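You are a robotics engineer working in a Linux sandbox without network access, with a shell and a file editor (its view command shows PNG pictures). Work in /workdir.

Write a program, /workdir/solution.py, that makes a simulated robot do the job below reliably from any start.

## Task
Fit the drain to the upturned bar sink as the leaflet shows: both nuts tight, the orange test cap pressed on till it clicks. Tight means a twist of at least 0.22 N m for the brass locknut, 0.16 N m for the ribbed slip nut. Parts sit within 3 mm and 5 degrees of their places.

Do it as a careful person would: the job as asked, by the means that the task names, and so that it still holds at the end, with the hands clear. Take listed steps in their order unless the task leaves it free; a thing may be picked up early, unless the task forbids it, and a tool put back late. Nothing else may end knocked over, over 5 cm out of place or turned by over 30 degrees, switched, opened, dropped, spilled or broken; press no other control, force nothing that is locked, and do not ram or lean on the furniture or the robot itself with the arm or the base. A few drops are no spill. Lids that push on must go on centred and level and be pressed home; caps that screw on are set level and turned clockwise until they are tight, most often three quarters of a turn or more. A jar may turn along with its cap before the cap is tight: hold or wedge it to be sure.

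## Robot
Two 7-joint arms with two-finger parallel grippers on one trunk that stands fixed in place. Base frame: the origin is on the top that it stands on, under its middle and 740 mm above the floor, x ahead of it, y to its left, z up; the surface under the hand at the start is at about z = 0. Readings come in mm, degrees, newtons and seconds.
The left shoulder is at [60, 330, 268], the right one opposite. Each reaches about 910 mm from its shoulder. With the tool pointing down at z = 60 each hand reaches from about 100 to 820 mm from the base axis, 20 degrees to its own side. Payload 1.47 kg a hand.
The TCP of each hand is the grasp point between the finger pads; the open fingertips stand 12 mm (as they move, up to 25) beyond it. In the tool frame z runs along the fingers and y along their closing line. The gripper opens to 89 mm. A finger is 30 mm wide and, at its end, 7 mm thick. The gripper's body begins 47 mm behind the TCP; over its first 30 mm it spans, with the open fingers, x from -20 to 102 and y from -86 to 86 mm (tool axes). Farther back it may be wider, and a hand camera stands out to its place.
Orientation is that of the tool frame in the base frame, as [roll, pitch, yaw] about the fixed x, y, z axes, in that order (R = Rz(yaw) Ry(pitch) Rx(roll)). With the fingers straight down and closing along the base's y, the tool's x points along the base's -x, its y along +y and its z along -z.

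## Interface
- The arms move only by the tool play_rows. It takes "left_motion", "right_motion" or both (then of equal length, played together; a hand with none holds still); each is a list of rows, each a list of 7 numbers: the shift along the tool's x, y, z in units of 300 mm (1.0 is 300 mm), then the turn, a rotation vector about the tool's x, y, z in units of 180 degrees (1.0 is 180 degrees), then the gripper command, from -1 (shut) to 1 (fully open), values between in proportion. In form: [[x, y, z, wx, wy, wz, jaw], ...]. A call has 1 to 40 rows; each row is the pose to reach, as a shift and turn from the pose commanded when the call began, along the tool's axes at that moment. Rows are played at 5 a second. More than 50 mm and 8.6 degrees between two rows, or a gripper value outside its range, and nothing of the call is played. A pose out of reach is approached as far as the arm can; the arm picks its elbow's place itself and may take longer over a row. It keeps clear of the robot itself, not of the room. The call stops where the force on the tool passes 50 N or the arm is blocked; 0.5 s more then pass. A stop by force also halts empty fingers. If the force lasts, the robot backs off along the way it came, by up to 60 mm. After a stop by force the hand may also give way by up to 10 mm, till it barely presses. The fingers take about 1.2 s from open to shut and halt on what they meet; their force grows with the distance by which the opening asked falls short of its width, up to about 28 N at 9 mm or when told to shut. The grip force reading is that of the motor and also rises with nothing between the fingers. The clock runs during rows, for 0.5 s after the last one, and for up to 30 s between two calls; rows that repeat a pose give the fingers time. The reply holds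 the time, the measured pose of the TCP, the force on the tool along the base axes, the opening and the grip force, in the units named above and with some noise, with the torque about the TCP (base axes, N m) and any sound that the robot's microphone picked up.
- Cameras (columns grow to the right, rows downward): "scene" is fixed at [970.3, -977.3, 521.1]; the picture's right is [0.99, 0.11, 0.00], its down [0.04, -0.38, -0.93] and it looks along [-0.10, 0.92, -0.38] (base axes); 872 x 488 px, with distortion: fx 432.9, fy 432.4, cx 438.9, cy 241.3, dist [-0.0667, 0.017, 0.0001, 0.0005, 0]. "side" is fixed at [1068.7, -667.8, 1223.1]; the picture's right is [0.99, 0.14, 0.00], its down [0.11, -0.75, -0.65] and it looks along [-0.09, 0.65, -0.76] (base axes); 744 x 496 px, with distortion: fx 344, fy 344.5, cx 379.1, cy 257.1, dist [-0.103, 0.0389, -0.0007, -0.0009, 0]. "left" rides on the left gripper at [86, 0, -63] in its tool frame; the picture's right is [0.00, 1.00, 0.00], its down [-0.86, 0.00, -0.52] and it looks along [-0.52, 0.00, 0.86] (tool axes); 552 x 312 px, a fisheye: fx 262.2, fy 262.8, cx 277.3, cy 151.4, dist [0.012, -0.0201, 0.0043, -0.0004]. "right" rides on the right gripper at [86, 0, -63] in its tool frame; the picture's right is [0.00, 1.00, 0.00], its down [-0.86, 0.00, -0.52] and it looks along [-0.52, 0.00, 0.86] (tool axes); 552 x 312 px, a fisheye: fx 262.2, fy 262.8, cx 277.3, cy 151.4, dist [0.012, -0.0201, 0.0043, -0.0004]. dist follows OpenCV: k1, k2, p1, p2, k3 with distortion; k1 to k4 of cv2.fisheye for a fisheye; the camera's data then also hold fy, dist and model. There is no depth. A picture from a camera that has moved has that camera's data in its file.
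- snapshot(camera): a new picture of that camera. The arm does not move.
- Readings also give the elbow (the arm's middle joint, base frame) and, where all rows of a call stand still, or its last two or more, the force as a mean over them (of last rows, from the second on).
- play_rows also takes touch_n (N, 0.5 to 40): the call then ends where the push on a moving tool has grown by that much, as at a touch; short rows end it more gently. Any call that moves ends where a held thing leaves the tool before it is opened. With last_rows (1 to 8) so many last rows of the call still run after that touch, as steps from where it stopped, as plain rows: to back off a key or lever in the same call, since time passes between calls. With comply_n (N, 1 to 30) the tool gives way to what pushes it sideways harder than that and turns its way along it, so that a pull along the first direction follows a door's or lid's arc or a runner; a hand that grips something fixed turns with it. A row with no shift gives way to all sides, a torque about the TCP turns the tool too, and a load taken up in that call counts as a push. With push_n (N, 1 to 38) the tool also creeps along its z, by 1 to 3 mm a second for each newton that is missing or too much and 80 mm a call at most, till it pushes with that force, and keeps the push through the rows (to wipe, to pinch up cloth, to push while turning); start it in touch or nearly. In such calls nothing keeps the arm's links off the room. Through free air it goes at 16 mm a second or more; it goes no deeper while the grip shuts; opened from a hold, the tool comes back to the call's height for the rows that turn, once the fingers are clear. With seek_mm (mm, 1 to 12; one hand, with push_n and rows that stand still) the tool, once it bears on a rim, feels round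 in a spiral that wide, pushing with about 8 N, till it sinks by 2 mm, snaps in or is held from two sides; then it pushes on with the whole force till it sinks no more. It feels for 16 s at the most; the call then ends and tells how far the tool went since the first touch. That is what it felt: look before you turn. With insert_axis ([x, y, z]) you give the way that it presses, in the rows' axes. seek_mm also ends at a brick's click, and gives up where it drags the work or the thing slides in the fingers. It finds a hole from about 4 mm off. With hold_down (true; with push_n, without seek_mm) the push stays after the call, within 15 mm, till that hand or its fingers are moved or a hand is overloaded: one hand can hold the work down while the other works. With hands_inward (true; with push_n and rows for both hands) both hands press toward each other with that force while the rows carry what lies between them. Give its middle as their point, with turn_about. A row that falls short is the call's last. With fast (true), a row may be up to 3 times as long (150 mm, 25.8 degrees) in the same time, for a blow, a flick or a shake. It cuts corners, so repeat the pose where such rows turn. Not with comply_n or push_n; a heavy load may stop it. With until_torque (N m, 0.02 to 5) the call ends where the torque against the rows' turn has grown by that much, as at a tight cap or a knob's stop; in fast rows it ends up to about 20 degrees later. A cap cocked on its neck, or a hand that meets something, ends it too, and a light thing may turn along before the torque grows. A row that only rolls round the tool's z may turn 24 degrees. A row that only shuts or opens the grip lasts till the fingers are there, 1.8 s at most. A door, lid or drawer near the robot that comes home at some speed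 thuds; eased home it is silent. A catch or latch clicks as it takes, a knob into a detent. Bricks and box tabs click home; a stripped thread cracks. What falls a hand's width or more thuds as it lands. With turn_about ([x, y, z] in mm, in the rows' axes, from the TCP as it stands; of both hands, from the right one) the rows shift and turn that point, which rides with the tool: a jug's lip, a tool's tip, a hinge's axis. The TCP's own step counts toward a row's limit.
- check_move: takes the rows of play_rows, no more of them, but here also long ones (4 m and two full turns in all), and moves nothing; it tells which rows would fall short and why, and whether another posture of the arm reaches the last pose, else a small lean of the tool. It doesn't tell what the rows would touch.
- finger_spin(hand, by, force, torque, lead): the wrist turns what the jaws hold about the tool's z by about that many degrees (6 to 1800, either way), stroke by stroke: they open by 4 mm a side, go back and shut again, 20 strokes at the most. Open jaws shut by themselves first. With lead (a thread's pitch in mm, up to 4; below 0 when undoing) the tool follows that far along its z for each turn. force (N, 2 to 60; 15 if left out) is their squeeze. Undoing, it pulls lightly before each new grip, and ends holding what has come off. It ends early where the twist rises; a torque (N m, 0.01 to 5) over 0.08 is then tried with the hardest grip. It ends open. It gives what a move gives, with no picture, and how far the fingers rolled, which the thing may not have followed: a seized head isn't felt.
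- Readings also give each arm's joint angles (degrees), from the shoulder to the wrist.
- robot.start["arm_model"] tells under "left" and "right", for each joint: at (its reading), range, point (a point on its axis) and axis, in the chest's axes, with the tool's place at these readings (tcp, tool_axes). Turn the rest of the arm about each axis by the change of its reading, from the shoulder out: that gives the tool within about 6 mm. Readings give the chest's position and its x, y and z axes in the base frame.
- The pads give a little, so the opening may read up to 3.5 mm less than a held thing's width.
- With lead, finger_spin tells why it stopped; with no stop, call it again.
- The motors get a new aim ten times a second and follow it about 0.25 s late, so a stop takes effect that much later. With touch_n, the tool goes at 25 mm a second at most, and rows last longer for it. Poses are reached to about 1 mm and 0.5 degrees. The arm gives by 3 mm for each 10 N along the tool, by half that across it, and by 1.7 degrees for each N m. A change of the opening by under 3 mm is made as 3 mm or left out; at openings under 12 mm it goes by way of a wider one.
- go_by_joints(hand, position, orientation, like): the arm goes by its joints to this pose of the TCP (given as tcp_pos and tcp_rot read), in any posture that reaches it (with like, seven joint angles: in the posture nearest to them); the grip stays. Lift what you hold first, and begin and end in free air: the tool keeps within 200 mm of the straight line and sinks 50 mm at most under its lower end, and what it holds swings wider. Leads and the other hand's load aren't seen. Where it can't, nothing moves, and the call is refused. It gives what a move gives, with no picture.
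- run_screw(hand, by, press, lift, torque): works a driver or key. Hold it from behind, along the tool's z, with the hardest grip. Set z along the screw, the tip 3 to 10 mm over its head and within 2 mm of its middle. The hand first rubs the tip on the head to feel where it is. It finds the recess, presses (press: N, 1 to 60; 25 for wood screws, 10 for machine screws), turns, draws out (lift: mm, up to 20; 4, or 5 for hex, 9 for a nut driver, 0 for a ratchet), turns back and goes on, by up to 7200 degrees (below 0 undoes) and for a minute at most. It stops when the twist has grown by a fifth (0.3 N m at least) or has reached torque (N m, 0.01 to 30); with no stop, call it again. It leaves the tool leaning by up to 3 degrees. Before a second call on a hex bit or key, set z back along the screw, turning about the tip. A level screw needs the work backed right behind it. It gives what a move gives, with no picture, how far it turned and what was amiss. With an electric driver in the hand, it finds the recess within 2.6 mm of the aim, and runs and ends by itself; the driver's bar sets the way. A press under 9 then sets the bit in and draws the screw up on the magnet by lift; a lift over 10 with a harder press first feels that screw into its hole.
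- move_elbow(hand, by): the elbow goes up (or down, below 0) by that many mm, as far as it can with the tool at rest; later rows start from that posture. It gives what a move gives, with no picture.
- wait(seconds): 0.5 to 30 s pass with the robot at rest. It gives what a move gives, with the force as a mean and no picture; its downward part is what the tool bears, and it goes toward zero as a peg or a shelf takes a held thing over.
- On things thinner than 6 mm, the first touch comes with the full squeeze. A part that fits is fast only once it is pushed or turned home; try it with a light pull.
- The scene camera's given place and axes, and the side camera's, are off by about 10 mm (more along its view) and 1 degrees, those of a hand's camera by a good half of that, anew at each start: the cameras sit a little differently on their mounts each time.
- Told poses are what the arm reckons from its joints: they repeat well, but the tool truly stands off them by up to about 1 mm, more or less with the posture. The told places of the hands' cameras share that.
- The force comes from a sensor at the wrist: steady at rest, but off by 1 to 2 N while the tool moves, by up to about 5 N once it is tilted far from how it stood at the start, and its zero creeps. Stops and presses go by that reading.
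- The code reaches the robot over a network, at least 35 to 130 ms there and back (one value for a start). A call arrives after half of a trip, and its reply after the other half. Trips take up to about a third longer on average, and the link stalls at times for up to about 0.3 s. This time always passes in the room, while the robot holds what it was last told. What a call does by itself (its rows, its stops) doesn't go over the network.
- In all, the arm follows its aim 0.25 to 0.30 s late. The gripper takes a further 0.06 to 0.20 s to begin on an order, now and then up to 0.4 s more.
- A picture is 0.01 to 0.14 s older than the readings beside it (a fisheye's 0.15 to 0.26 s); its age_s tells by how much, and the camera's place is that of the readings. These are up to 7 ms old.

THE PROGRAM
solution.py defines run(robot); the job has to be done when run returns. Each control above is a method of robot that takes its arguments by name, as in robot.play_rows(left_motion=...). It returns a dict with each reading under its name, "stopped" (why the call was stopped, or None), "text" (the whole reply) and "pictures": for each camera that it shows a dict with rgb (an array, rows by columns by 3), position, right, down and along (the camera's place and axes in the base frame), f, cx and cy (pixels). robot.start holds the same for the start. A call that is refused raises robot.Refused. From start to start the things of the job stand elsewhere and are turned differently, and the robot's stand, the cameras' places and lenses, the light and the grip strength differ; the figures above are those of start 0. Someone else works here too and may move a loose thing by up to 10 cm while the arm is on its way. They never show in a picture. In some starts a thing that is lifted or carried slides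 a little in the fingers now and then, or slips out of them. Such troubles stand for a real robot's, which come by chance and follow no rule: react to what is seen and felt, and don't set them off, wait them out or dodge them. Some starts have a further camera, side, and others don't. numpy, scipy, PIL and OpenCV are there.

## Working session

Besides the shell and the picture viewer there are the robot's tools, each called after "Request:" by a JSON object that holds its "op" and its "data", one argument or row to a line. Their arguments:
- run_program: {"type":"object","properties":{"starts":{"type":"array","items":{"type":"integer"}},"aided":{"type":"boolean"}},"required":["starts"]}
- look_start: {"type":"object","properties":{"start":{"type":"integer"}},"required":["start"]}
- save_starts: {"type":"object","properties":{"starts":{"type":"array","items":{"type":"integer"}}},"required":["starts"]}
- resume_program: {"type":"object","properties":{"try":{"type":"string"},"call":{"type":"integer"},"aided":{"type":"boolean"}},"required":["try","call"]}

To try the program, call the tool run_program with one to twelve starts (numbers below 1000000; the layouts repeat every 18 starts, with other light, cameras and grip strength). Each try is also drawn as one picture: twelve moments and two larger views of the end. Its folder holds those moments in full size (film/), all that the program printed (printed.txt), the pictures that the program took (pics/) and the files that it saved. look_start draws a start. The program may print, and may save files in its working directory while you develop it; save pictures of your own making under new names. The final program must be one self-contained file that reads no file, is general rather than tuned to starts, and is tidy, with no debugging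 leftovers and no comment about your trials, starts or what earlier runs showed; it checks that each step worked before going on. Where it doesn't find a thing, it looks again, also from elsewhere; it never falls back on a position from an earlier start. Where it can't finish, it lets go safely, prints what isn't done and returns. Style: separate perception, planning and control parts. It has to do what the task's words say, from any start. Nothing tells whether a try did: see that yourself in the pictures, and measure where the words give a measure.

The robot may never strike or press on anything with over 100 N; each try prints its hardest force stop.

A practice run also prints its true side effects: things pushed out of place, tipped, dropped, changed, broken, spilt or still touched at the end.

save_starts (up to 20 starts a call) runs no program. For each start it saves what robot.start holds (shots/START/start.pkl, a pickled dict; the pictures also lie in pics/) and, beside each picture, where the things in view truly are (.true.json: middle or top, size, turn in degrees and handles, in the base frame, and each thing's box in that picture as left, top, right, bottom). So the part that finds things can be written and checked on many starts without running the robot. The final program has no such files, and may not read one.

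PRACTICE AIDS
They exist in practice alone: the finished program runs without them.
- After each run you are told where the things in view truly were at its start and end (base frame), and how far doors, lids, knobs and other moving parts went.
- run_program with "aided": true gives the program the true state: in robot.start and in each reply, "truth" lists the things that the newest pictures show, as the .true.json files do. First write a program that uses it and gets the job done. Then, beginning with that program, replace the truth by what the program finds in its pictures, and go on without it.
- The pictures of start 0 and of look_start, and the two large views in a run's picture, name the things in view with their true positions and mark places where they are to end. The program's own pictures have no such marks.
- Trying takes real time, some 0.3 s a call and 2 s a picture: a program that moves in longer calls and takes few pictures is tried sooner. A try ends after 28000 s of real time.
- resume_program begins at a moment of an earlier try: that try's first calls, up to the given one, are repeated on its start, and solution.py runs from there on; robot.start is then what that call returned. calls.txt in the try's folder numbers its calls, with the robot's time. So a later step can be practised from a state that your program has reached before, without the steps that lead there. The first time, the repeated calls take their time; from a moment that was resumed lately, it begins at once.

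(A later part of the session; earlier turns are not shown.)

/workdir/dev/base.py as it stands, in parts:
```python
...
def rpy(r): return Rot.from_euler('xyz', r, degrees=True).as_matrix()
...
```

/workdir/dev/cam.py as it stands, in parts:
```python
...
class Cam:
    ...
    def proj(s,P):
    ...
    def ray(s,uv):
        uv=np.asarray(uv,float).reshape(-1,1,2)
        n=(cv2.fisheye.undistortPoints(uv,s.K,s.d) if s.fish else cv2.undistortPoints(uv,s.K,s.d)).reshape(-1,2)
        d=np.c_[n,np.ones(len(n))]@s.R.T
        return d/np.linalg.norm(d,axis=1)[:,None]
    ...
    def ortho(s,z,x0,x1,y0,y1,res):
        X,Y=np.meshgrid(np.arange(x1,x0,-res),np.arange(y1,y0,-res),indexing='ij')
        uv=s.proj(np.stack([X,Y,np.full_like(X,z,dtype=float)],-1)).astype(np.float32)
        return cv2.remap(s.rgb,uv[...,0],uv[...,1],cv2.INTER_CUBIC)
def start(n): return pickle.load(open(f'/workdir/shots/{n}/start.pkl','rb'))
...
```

View /workdir/pics/m.png

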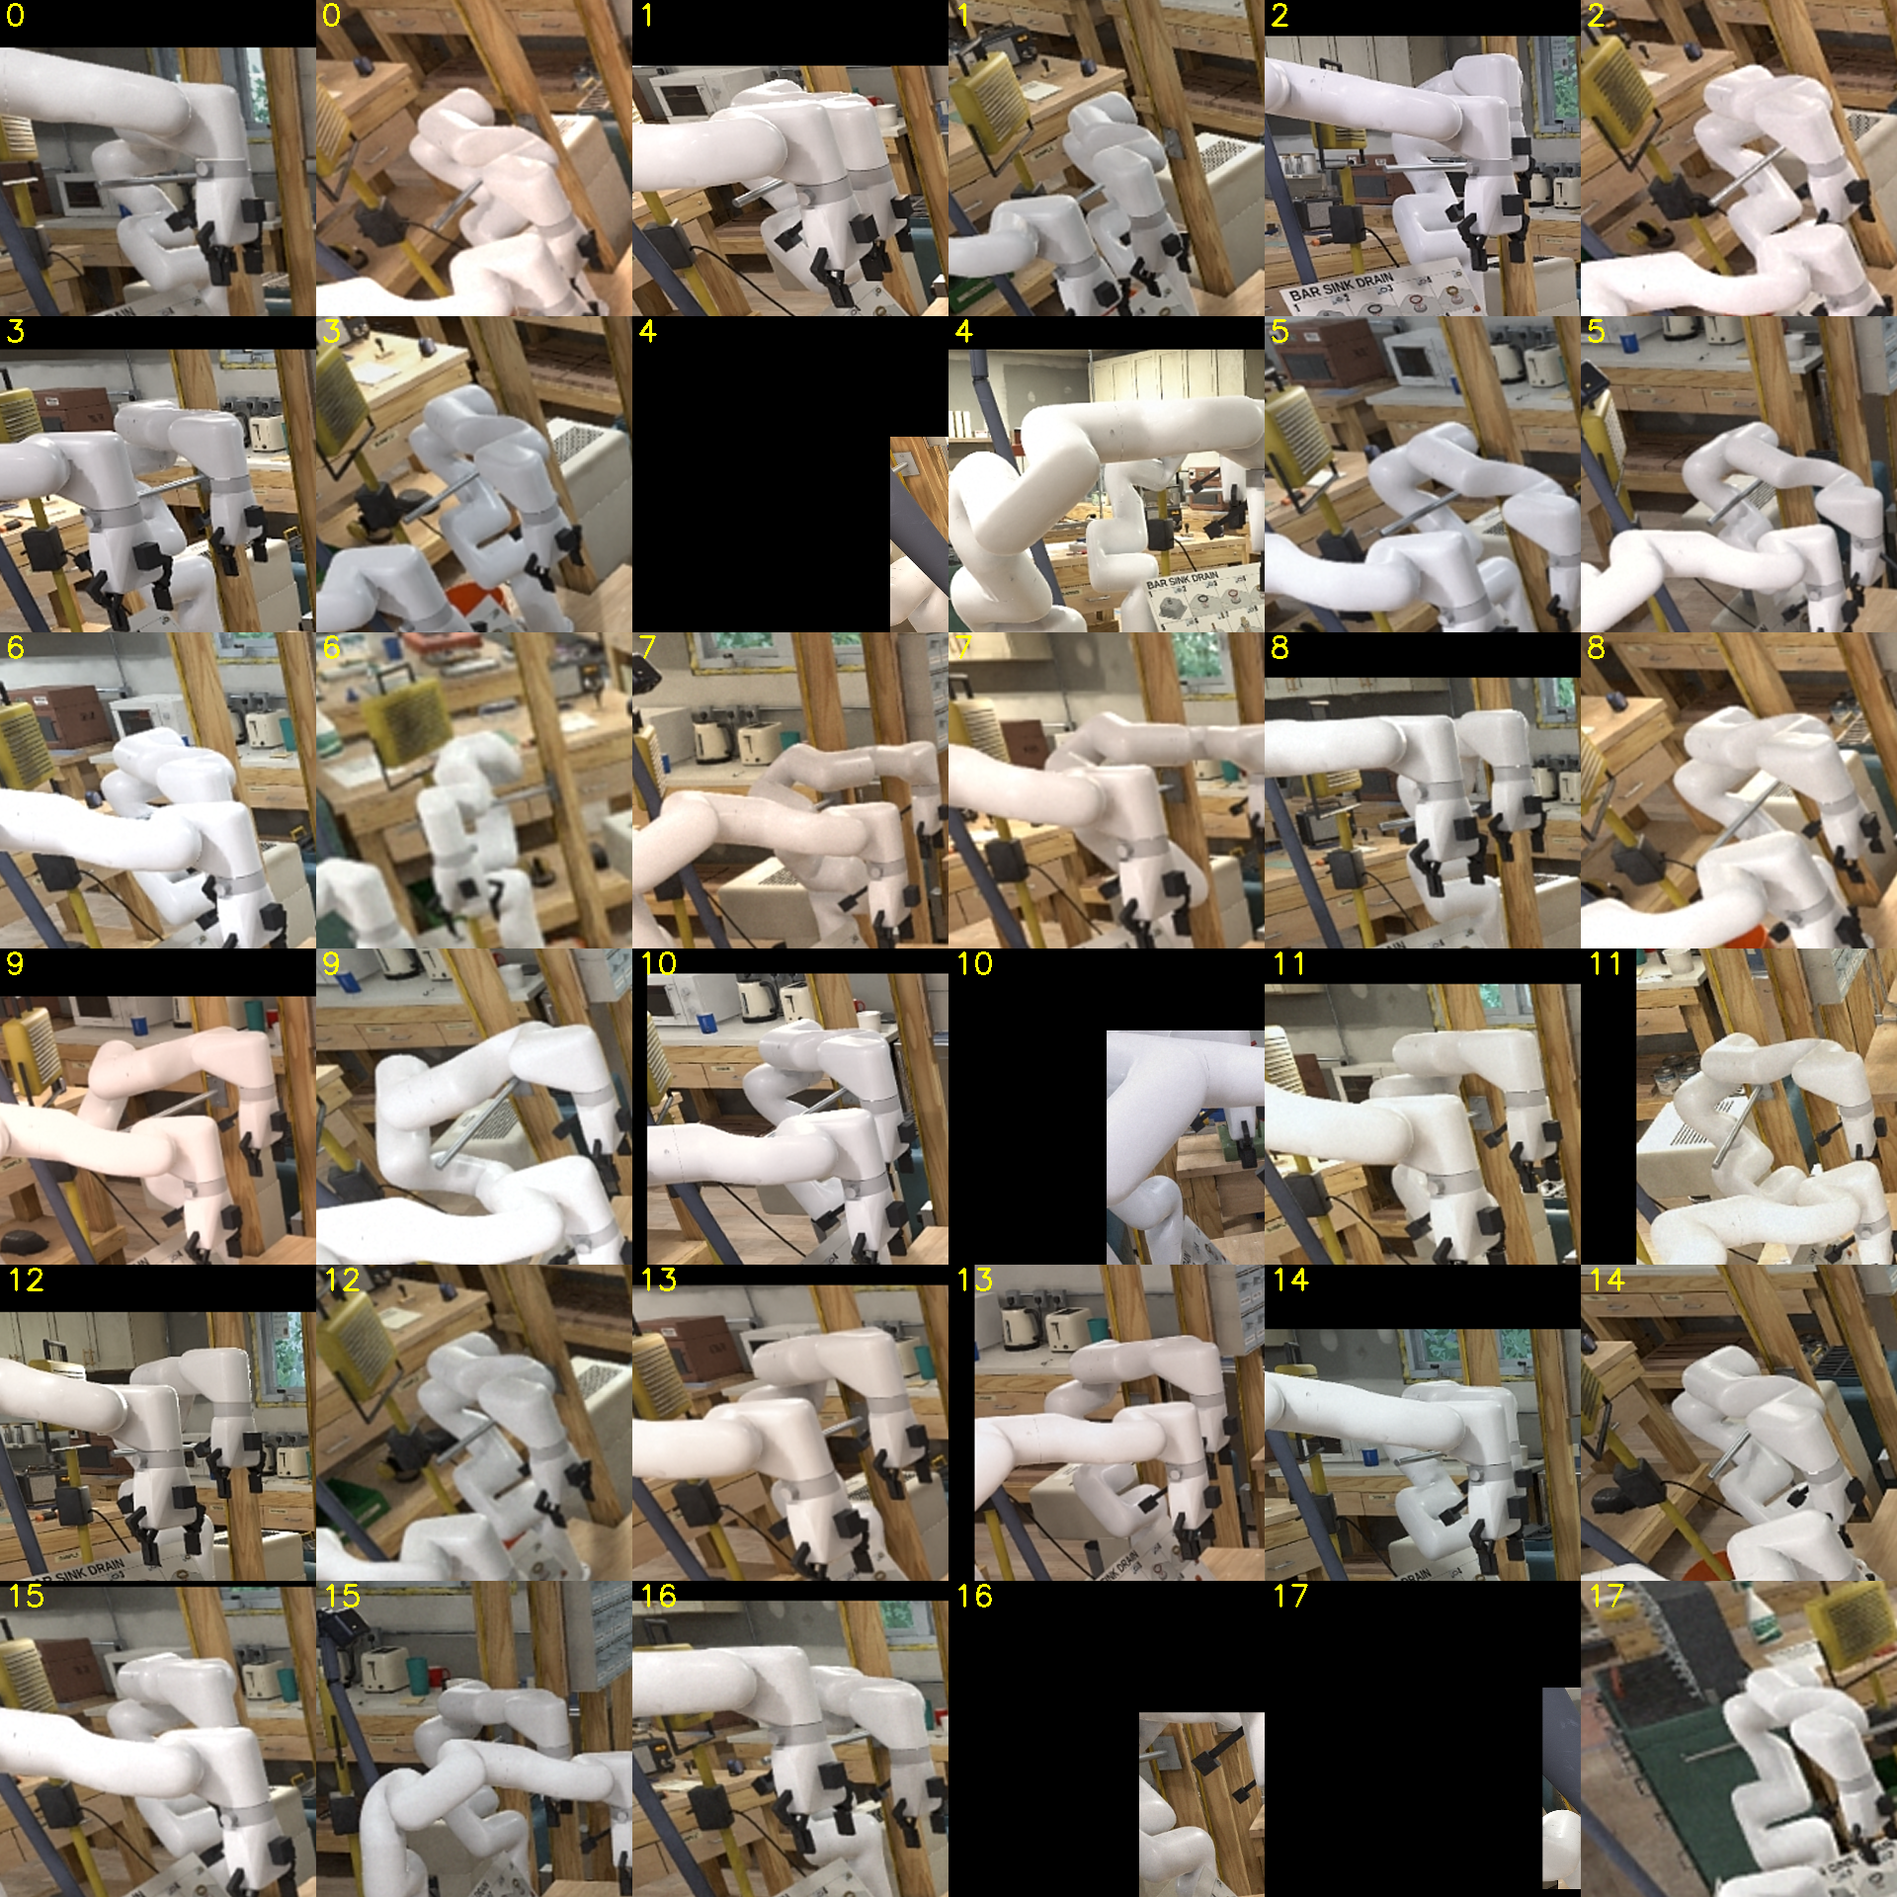

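```bash
cd /workdir; cat > dev/arm.py <<'EOF'
import numpy as np
from scipy.spatial.transform import Rotation as Rot
def axrot(a,deg):
    t=np.radians(deg); K=np.array([[0,-a[2],a[1]],[a[2],0,-a[0]],[-a[1],a[0],0]])
    return np.eye(3)+np.sin(t)*K+(1-np.cos(t))*K@K
class Kin:
    def __init__(s,start,h):
        m=start['arm_model'][h]; c=np.array(start['chest position'],float)
        s.pt=np.array(m['point'],float)+c; s.ax=np.array(m['axis'],float); s.ax/=np.linalg.norm(s.ax,axis=1)[:,None]
        at=np.array(m['at'],float); s.lim=np.array(m['range'],float)
        F=s.frames(-at)
        s.pt=np.array([F[i][0]@s.pt[i]+F[i][1] for i in range(7)]); s.ax=np.array([F[i][0]@s.ax[i] for i in range(7)])
        s.tcp=F[6][0]@(np.array(m['tcp'])+c)+F[6][1]; s.R=F[6][0]@np.array(m['tool_axes']).T
        s.side=1 if h=='right' else -1
    def frames(s,q):
        R=np.eye(3); t=np.zeros(3); F=[]
        for i in range(7):
            Q=axrot(s.ax[i],q[i]); t=t+R@(s.pt[i]-Q@s.pt[i]); R=R@Q; F.append((R,t))
        return F
# link, p0, p1, radius   (zero pose, from the shoulder; y towards the robot's middle)
CAPS=[(0,(0,0,-100),(0,0,0),50),(0,(0,0,0),(0,60,0),50),
      (1,(0,95,0),(0,95,70),50),(1,(0,95,70),(0,0,165),48),(1,(0,0,165),(0,0,200),46),
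      (2,(0,0,200),(52,0,293),46),(2,(52,0,293),(52,-50,293),44),
      (3,(52,-78,293),(100,-78,240),42),(3,(100,-78,240),(130,0,170),42),(3,(130,0,170),(130,0,110),40),
      (4,(130,0,110),(130,50,20),38),(4,(130,50,20),(130,50,-50),36),
      (5,(130,0,-50),(206,0,-50),40),(5,(206,0,-30),(206,0,-147),40),
      (6,(206,0,-147),(206,0,-235),42)]
def caps(k,q):
    F=k.frames(q); out=[]
    for l,a,b,r in CAPS:
        R,t=F[l]; m=np.array([1,k.side,1]); out.append((R@(k.pt[0]+m*a)+t,R@(k.pt[0]+m*b)+t,r))
    return out
EOF
cat > dev/ov_arm.py <<'EOF'
import sys; sys.path.insert(0,'dev')
from cam import *; from arm import *
d=start(0)
for h in ('left','right'):
    k=Kin(d,h); print(np.round(k.pt-k.pt[0],1),np.round(k.ax,3),k.tcp-k.pt[0],np.round(k.R,3))
ims=[]
for s,kk,ctr,W in ((4,'side',(100,-50,350),420),(6,'side',(100,0,350),520),(2,'side',(100,0,350),450),(9,'scene',(100,0,350),450),(17,'side',(100,0,350),520),(7,'scene',(100,0,350),450)):
    d=start(s); c=Cam(d['pictures'][kk]); u=c.proj(ctr); w=W*c.K[0,0]/((ctr-c.c)@c.R[:,2]); N=650; sc=N/2/w
    M=np.array([[1/sc,0,u[0]-w],[0,1/sc,u[1]-w]])
    im=cv2.warpAffine(c.rgb,M,(N,N),flags=cv2.INTER_CUBIC|cv2.WARP_INVERSE_MAP)[...,::-1].copy()
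    for h in ('left','right'):
        k=Kin(d,h); mask=np.zeros((N,N),np.uint8)
        for a,b,r in caps(k,d[h+'_joint angles']):
            for t in np.linspace(0,1,12):
                p=a+(b-a)*t; v=(c.proj(p)-u+w)*sc; rr=r*c.K[0,0]/((p-c.c)@c.R[:,2])*sc
                cv2.circle(mask,tuple(np.int32(v)),int(rr),255,-1)
            cv2.line(im,tuple(np.int32((c.proj(a)-u+w)*sc)),tuple(np.int32((c.proj(b)-u+w)*sc)),(255,0,0),1)
        cv2.drawContours(im,cv2.findContours(mask,cv2.RETR_LIST,cv2.CHAIN_APPROX_NONE)[0],-1,(0,0,255) if h=='left' else (0,160,0),1)
    ims.append(im)
cv2.imwrite('pics/m.png',np.vstack([np.hstack(ims[i*3:i*3+3]) for i in range(2)]))
EOF
python3 dev/ov_arm.py
```

```text
[[   0.     0.     0. ]
 [   0.     0.     0. ]
 [   0.     0.   293.1]
 [  52.5   -0.   293. ]
 [ -25.    -0.   635.5]
 [ -25.    -0.   635.5]
 [-101.    -0.   732.5]] [[ 0.  0. -1.]
 [ 0.  1.  0.]
 [ 0.  0. -1.]
 [ 0.  1.  0.]
 [ 0.  0. -1.]
 [ 0.  1.  0.]
 [ 0.  0. -1.]] [-1.01010811e+02  2.20425148e-02  8.82259772e+02] [[-1. -0. -0.]
 [ 0. -1. -0.]
 [-0. -0.  1.]]
[[ 0.000e+00  0.000e+00  0.000e+00]
 [ 0.000e+00  0.000e+00  0.000e+00]
 [ 0.000e+00 -0.000e+00  2.930e+02]
 [ 5.260e+01  0.000e+00  2.930e+02]
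 [-2.500e+01  1.000e-01  6.354e+02]
 [-2.500e+01  1.000e-01  6.354e+02]
 [-1.010e+02 -0.000e+00  7.324e+02]] [[ 0.  0.  1.]
 [-0.  1. -0.]
 [-0.  0.  1.]
 [-0.  1. -0.]
 [ 0.  0.  1.]
 [-0.  1. -0.]
 [-0. -0.  1.]] [-1.01086663e+02 -1.05969500e-01  8.82240639e+02] [[-1.  0. -0.]
 [-0. -1. -0.]
 [-0. -0.  1.]]
```

View /workdir/pics/m.png

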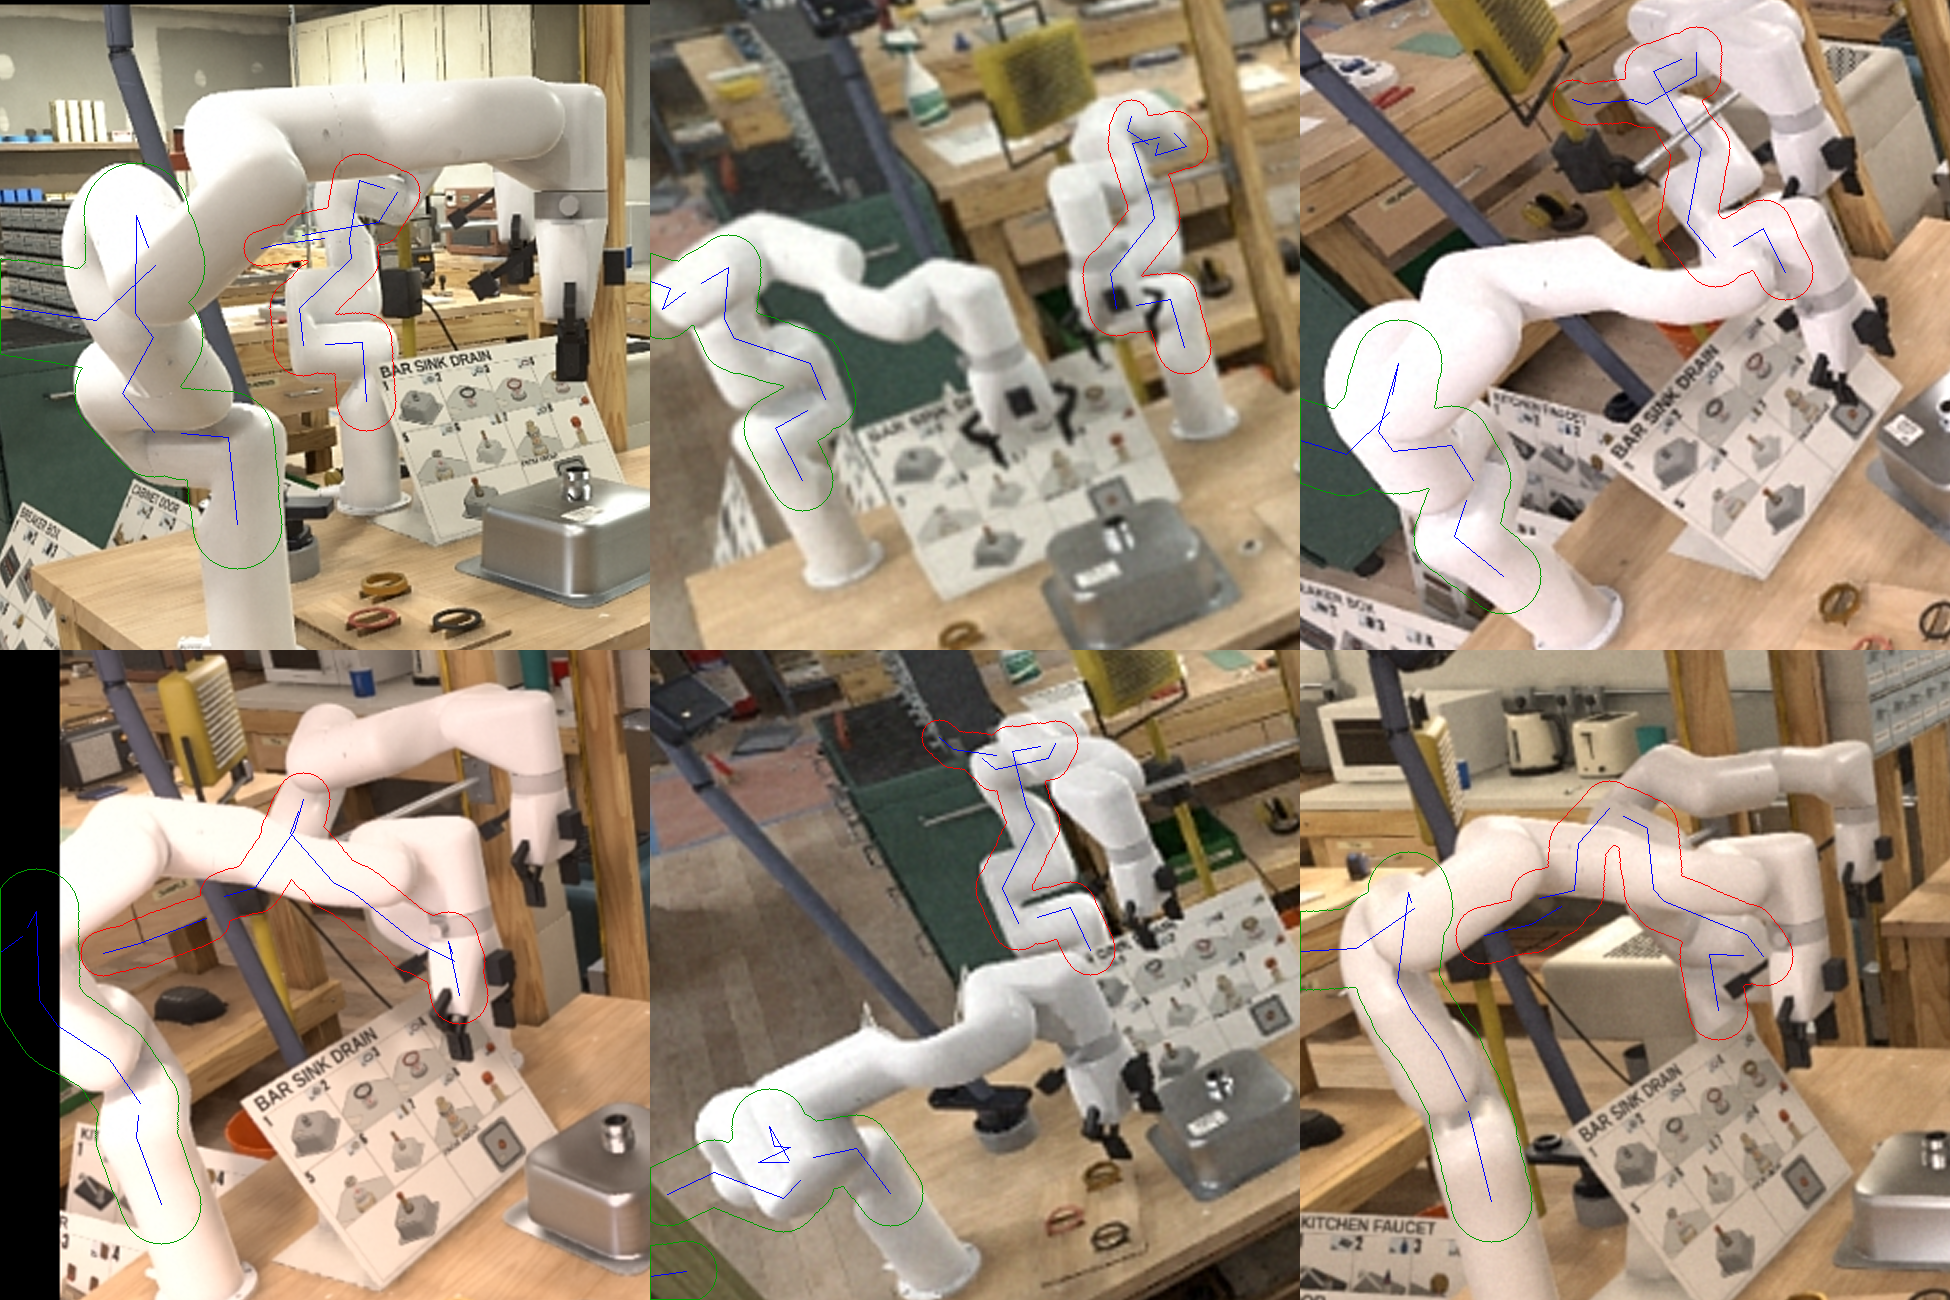

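```bash
cd /workdir; python3 - <<'EOF'
s=open('dev/arm.py').read()
i=s.index('CAPS='); j=s.index('def caps')
s=s[:i]+'''CAPS=[(0,(0,0,-100),(0,0,0),48),(0,(0,0,0),(0,-95,0),48),
      (1,(0,-95,0),(0,-95,85),48),(1,(0,-95,85),(0,0,125),48),(1,(0,0,125),(0,0,200),46),
      (2,(0,0,200),(52,0,293),46),(2,(52,0,293),(52,78,293),44),
      (3,(52,78,293),(10,78,370),42),(3,(10,78,370),(-25,0,410),42),(3,(-25,0,410),(-25,0,476),40),
      (4,(-25,0,476),(-25,-55,580),38),(4,(-25,-55,580),(-25,-55,635),36),
      (5,(-25,0,635),(-101,0,635),40),(5,(-101,0,615),(-101,0,732),40),
      (6,(-101,0,732),(-101,0,800),42)]
'''+s[j:].replace('np.array([1,k.side,1])','np.array([1,1,1])')
open('dev/arm.py','w').write(s)
EOF
python3 dev/ov_arm.py >/dev/null
```

```text
(no output)
```

View /workdir/pics/m.png

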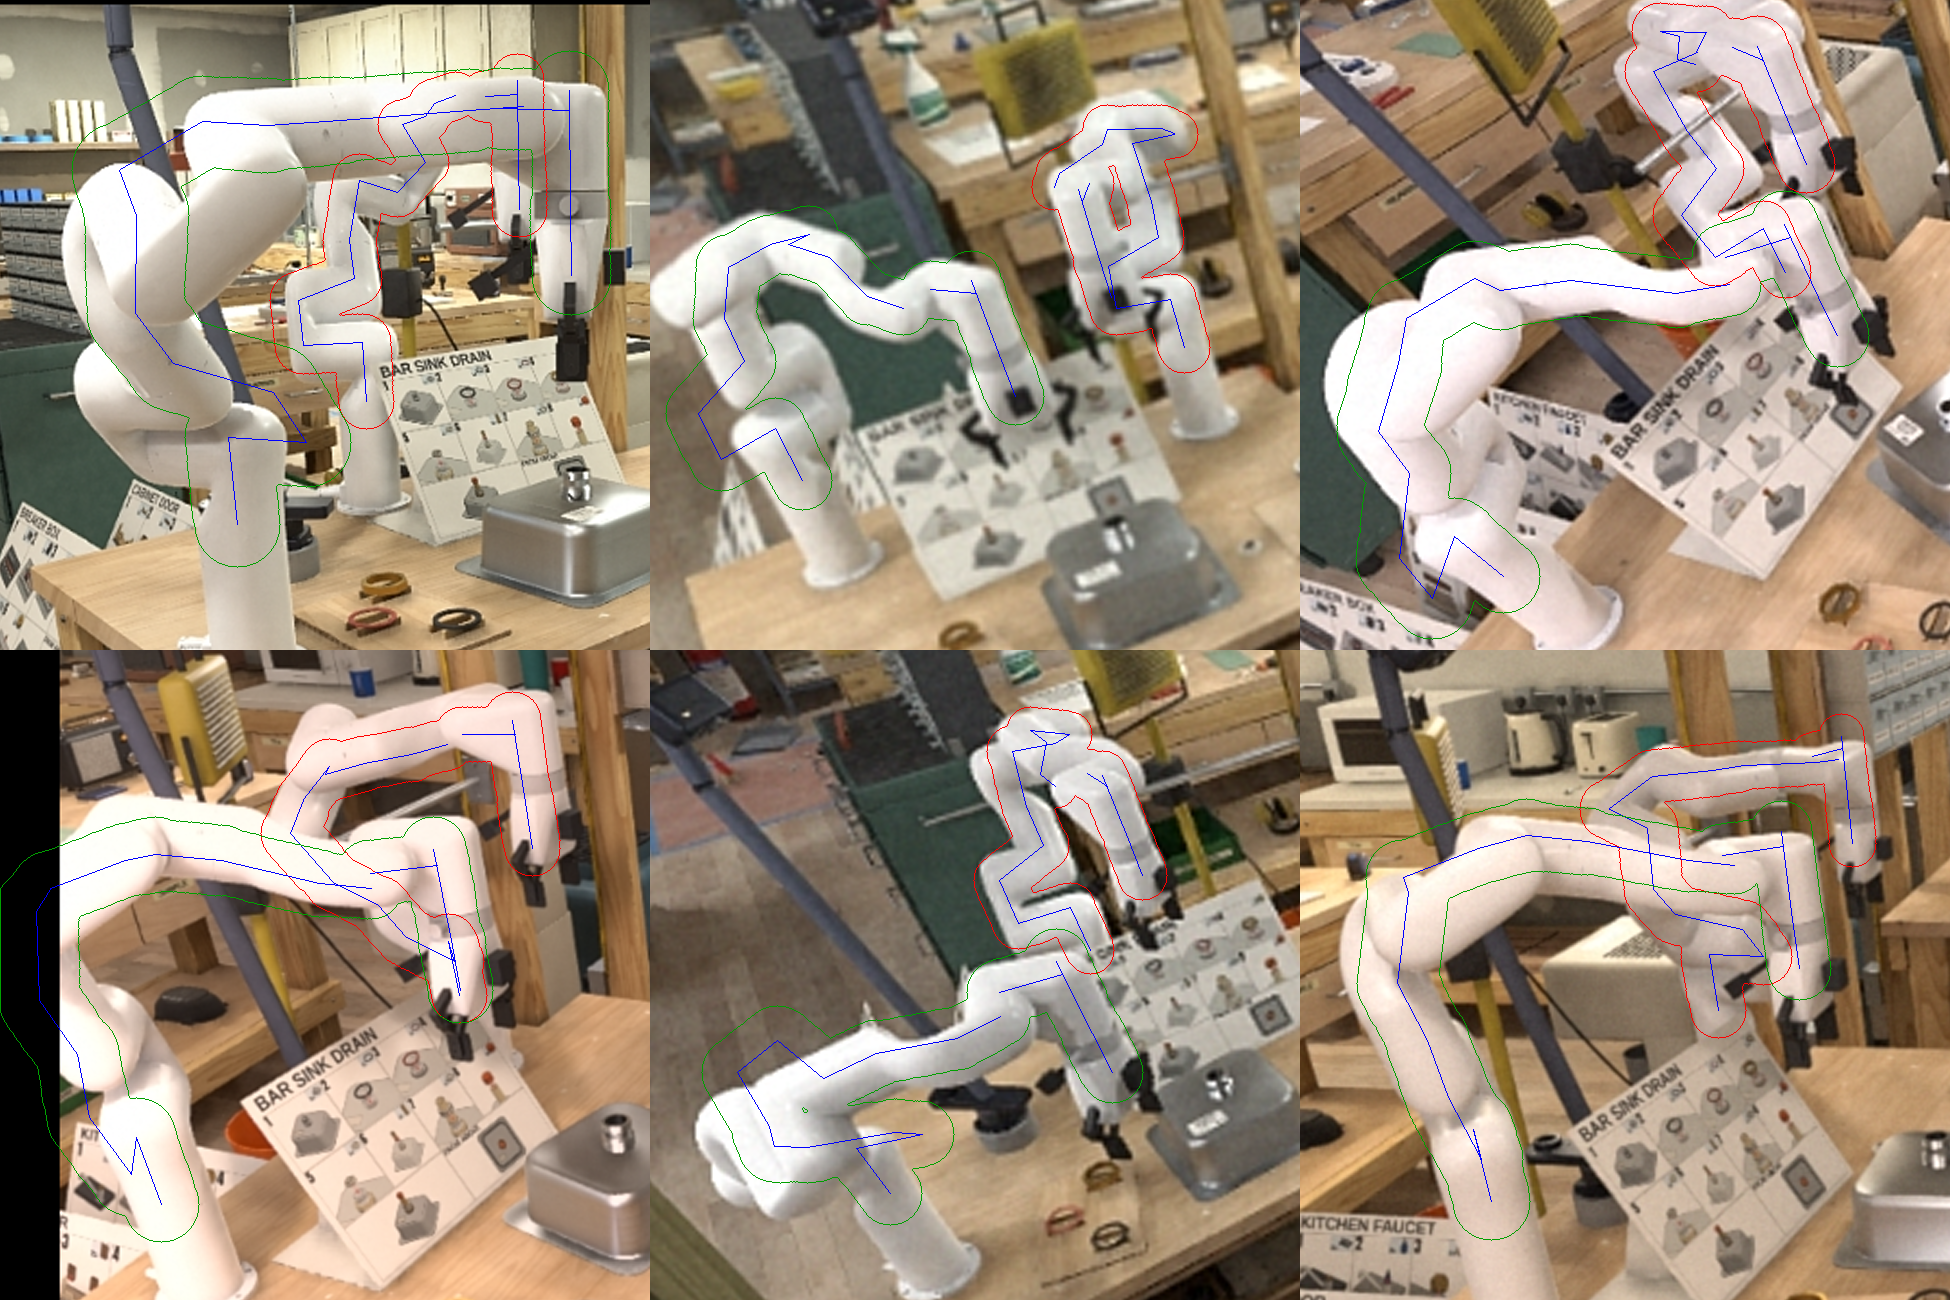

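```bash
cd /workdir; python3 - <<'EOF'
s=open('dev/arm.py').read()
i=s.index('CAPS='); j=s.index('def caps')
s=s[:i]+'''CAPS=[(0,(0,0,-100),(0,0,0),48),(0,(0,0,0),(0,85,0),48),
      (1,(0,85,0),(0,85,85),46),(1,(0,85,85),(0,0,110),48),(1,(0,0,110),(0,0,200),46),
      (2,(0,0,200),(52,0,293),46),(2,(52,0,293),(52,-75,293),44),
      (3,(52,-75,293),(-15,-75,360),42),(3,(-15,-75,360),(-25,0,385),42),(3,(-25,0,385),(-25,0,476),42),
      (4,(-25,0,476),(-25,55,570),40),(4,(-25,55,570),(-25,55,635),40),
      (5,(-25,0,635),(-101,0,635),40),(5,(-101,0,635),(-101,0,732),40),
      (6,(-101,0,732),(-101,0,800),42)]
'''+s[j:].replace('np.array([1,1,1])','np.array([1,k.side,1])')
open('dev/arm.py','w').write(s)
EOF
python3 dev/ov_arm.py >/dev/null; python3 -c "
import cv2; im=cv2.imread('pics/m.png'); cv2.imwrite('pics/m.png',cv2.resize(im,None,fx=.75,fy=.75,interpolation=cv2.INTER_AREA))"
```

```text
(no output)
```

View /workdir/pics/m.png

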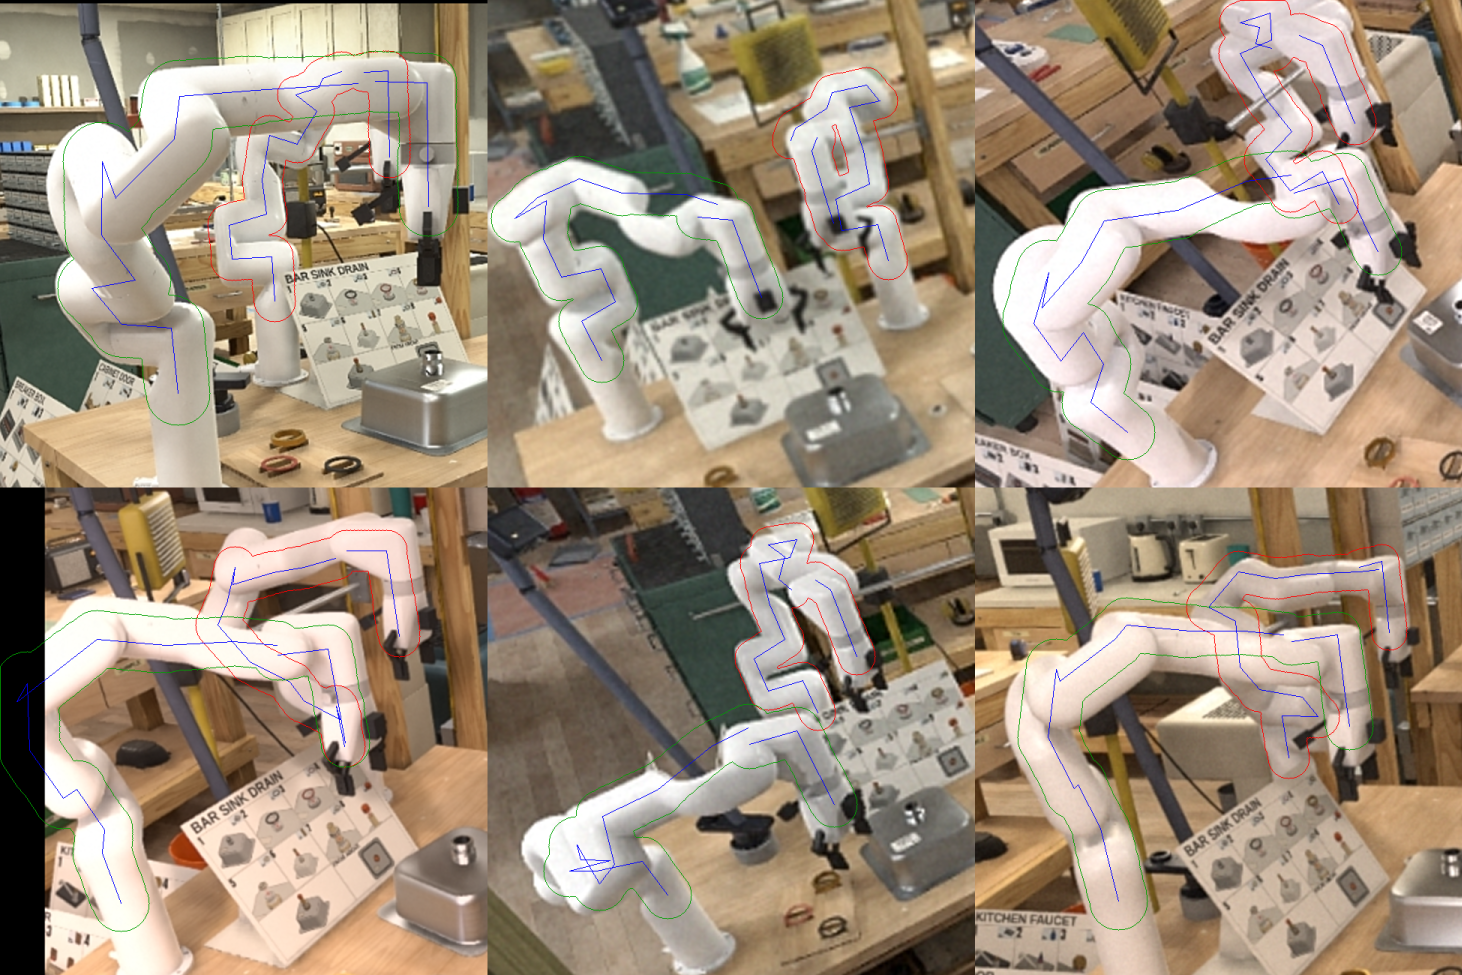

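```bash
cd /workdir; sed -i 's/(4,(-25,0,476),(-25,55,570),40),(4,(-25,55,570),(-25,55,635),40)/(4,(-25,0,476),(-25,-55,570),40),(4,(-25,-55,570),(-25,-55,635),40)/' dev/arm.py; python3 -c "
import sys; sys.path.insert(0,'dev')
from cam import *
ims=[]
for s,k in ((17,'side'),(4,'side'),(17,'scene'),(4,'scene'),(0,'side'),(3,'side'),(12,'side'),(8,'side')):
    d=start(s); c=Cam(d['pictures'][k]); im=c.ortho(458,-400,600,-100,900,2.)[...,::-1].copy()
    for x in range(-400,600,100): cv2.line(im,(0,(600-x)//2),(8,(600-x)//2),(0,255,0)); cv2.putText(im,str(x),(10,(600-x)//2),0,.35,(0,255,0))
    for y in range(-100,900,100): cv2.line(im,((900-y)//2,490),((900-y)//2,500),(0,255,0)); cv2.putText(im,str(y),((900-y)//2,488),0,.35,(0,255,0))
    cv2.circle(im,((900-330)//2,(600-60)//2),23,(0,0,255),1)
    cv2.putText(im,str(s)+k,(45,25),0,1,(0,255,255),2);ims.append(im); print(s,k,c.c)
cv2.imwrite('pics/m.png',np.vstack([np.hstack(ims[i*4:i*4+4]) for i in range(2)]))
"
```

```text
17 side [ 1491.8 -1410.6  1416.8]
4 side [  484.1 -1499.5   550.9]
17 scene [-197.3 -109.3  564.9]
4 scene [-224.6 -205.7  547.2]
0 side [1068.7 -667.8 1223.1]
3 side [1401.6 -654.3 1321.1]
12 side [1332.1 -582.5 1299.3]
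8 side [1025.8 -639.1 1207.2]
```

View /workdir/pics/m.png

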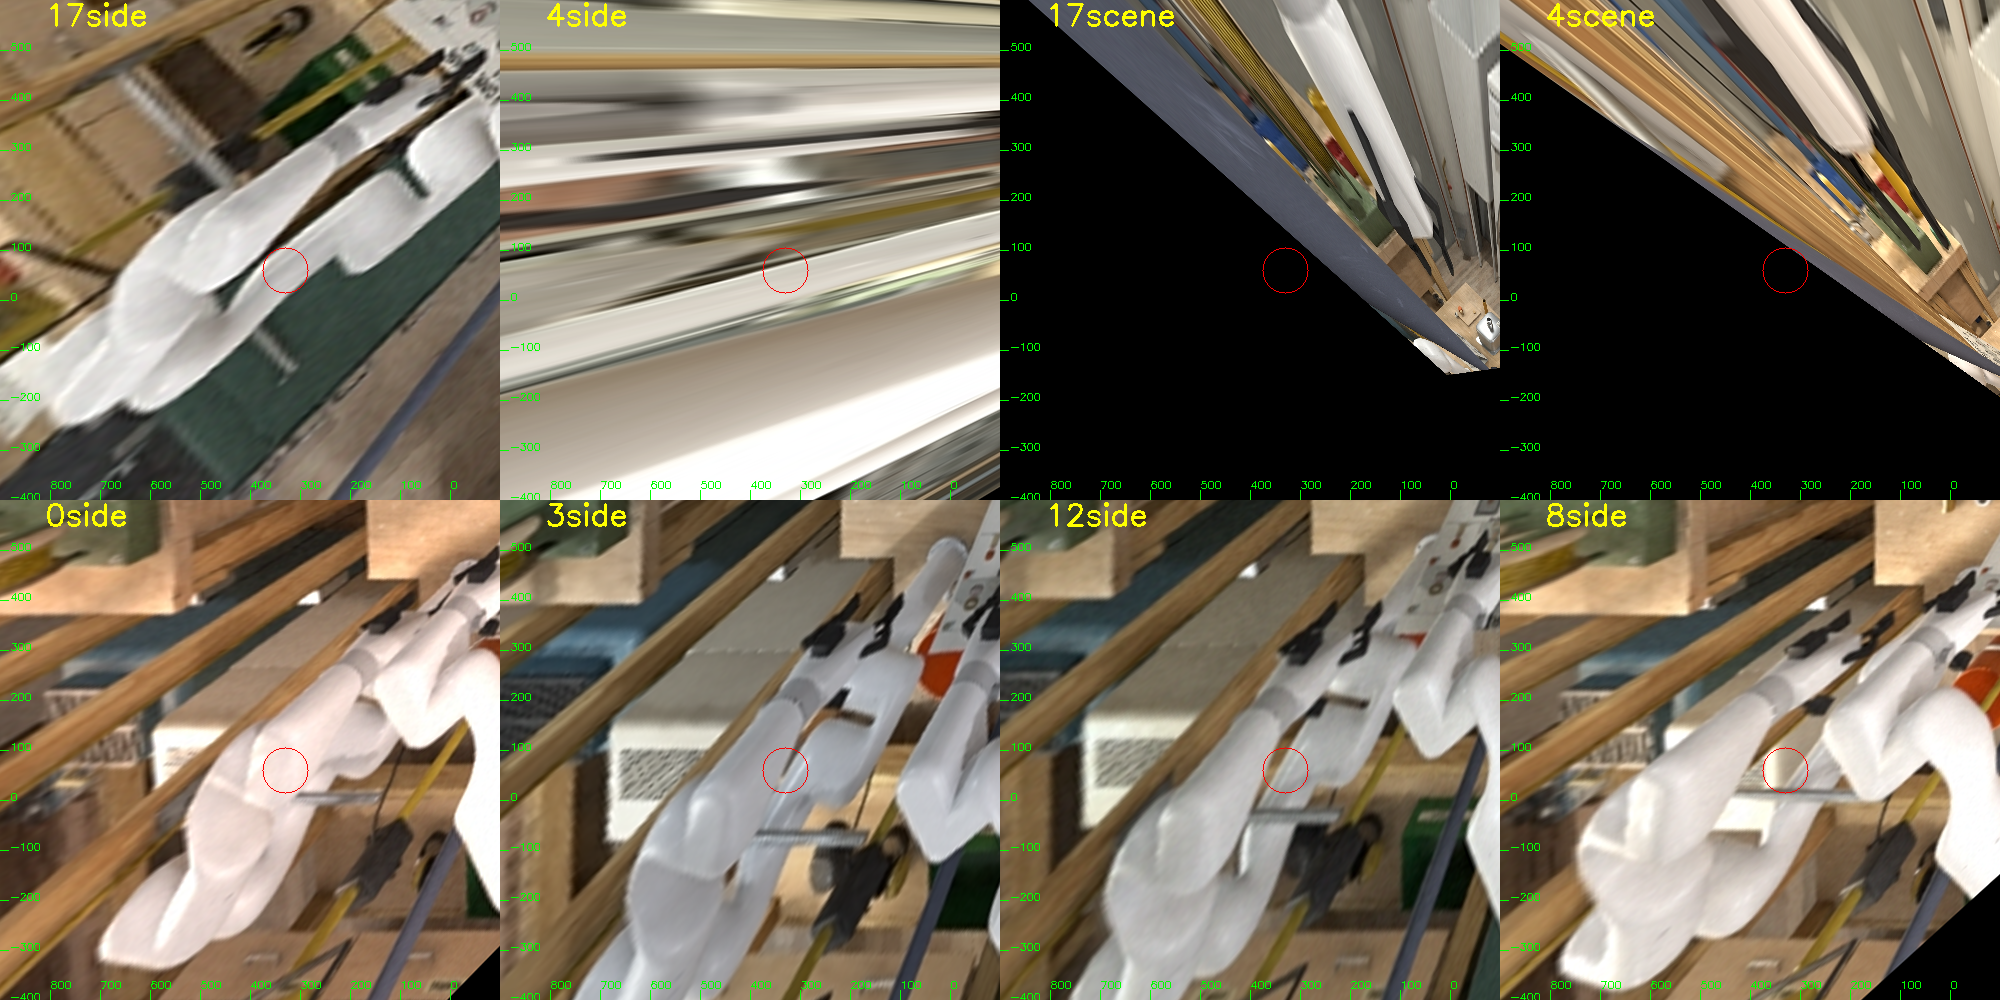

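```bash
cd /workdir; cat > dev/t1.py <<'EOF'
import sys; sys.path.insert(0,'dev')
from cam import *; from arm import *; from base import rpy,down
d=start(0); a=Cam(d['pictures']['side']); b=Cam(d['pictures']['scene'])
def tri(u,v):
    p=a.ray([u])[0]; q=b.ray([v])[0]
    t=np.linalg.lstsq(np.c_[p,-q],(b.c-a.c),rcond=None)[0]; return np.round(a.c+t[0]*p), np.round(b.c+t[1]*q)
print('lamp',tri((50,136),(73,59)),'box',tri((93,195),(93,141)))
for c,uv in ((b,[(33,40),(77,136),(100,185)]),(a,[(0,165),(45,200),(135,280)])):
    r=c.ray(uv); print('mast at y=0',np.round(c.c+r*(-c.c[1]/r[:,1])[:,None]))
def fk(k,q):
    F=k.frames(q); return F[6][0]@k.tcp+F[6][1],F[6][0]@k.R,F
def follow(k,q,p1,R1,W):
    q=np.array(q,float); p0,R0,_=fk(k,q); w=Rot.from_matrix(R1@R0.T).as_rotvec()
    for t in np.linspace(0,1,40):
        p,R,F=fk(k,q); e=np.r_[(p0+(p1-p0)*t-p)/1000,Rot.from_matrix(Rot.from_rotvec(w*t).as_matrix()@R0@R.T).as_rotvec()]
        J=np.array([np.r_[np.cross(F[i][0]@k.ax[i],p-(F[i][0]@k.pt[i]+F[i][1]))/1000,F[i][0]@k.ax[i]] for i in range(7)]).T
        q+=np.degrees(W*(np.linalg.pinv(J*W)@e))
    return q
k=Kin(d,'right')
R=[pickle.load(open(f,'rb'))['read'] for f in sorted(glob.glob('runs/004_start0/p_*right.pkl'))]
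R=[d]+R
for i,j in ((0,1),(1,2),(2,3),(4,5),(8,9),(10,11)):
    q=follow(k,R[i]['right_joint angles'],np.array(R[j]['right_tcp_pos']),rpy(R[j]['right_tcp_rot']),np.ones(7))
    print(R[i]['right_joint angles'],'\n  ',np.round(q,1),'\n  ',R[j]['right_joint angles'], np.round(fk(k,R[j]['right_joint angles'])[0]-R[j]['right_tcp_pos'],1))
EOF
python3 dev/t1.py
```

```text
lamp (array([-389.,  331.,  572.]), array([-376.,  345.,  564.])) box (array([-352.,  294.,  311.]), array([-343.,  303.,  305.]))
mast at y=0 [[-122.    0.  598.]
 [ -76.    0.  369.]
 [ -49.    0.  240.]]
mast at y=0 [[-169.    0.  675.]
 [-131.    0.  547.]
 [ -46.    0.  132.]]
[37.3, -8.2, 3.5, 108.9, 0.5, 79.2, -139.3] 
   [  37.5   19.     3.4   92.1   -1.1   69.  -138.9] 
   [36.9, 18.9, 4.1, 92.2, -1.4, 69.0, -138.7] [-0.3 -0.1  0.3]
[36.9, 18.9, 4.1, 92.2, -1.4, 69.0, -138.7] 
   [  36.9   21.7    4.    99.2   -1.7   59.1 -138.5] 
   [36.4, 21.7, 4.5, 99.3, -1.9, 59.1, -138.4] [-0.  -0.4 -0.3]
[36.4, 21.7, 4.5, 99.3, -1.9, 59.1, -138.4] 
   [ 46.5  18.4  -7.2  93.    2.3  68.4 -51.1] 
   [47.5, 18.4, -8.3, 93.1, 2.7, 68.3, -51.4] [0.1 0.  0.4]
[46.6, 21.8, -7.3, 99.3, 3.3, 59.0, -52.0] 
   [ 57.2  20.1 -20.   91.9   6.8  69.7  36.2] 
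   [57.8, 20.1, -20.8, 91.9, 7.1, 69.6, 36.0] [ 1.2 -0.5  0.5]
[-73.7, 52.2, 86.1, 137.7, -64.6, 60.8, -124.1] 
   [-72.2  37.5  82.3 139.4 -53.4  49.2 -50.5] 
   [-72.4, 38.1, 82.5, 139.3, -53.9, 49.5, -50.2] [ 0.5 -0.   0.3]
[-66.8, 61.6, 81.1, 119.3, -68.2, 69.4, -133.9] 
   [-65.1  51.6  75.3 120.6 -60.3  60.7 -57.5] 
   [-65.0, 51.1, 75.0, 120.6, -59.9, 60.2, -57.7] [0.3 0.2 0.3]
```

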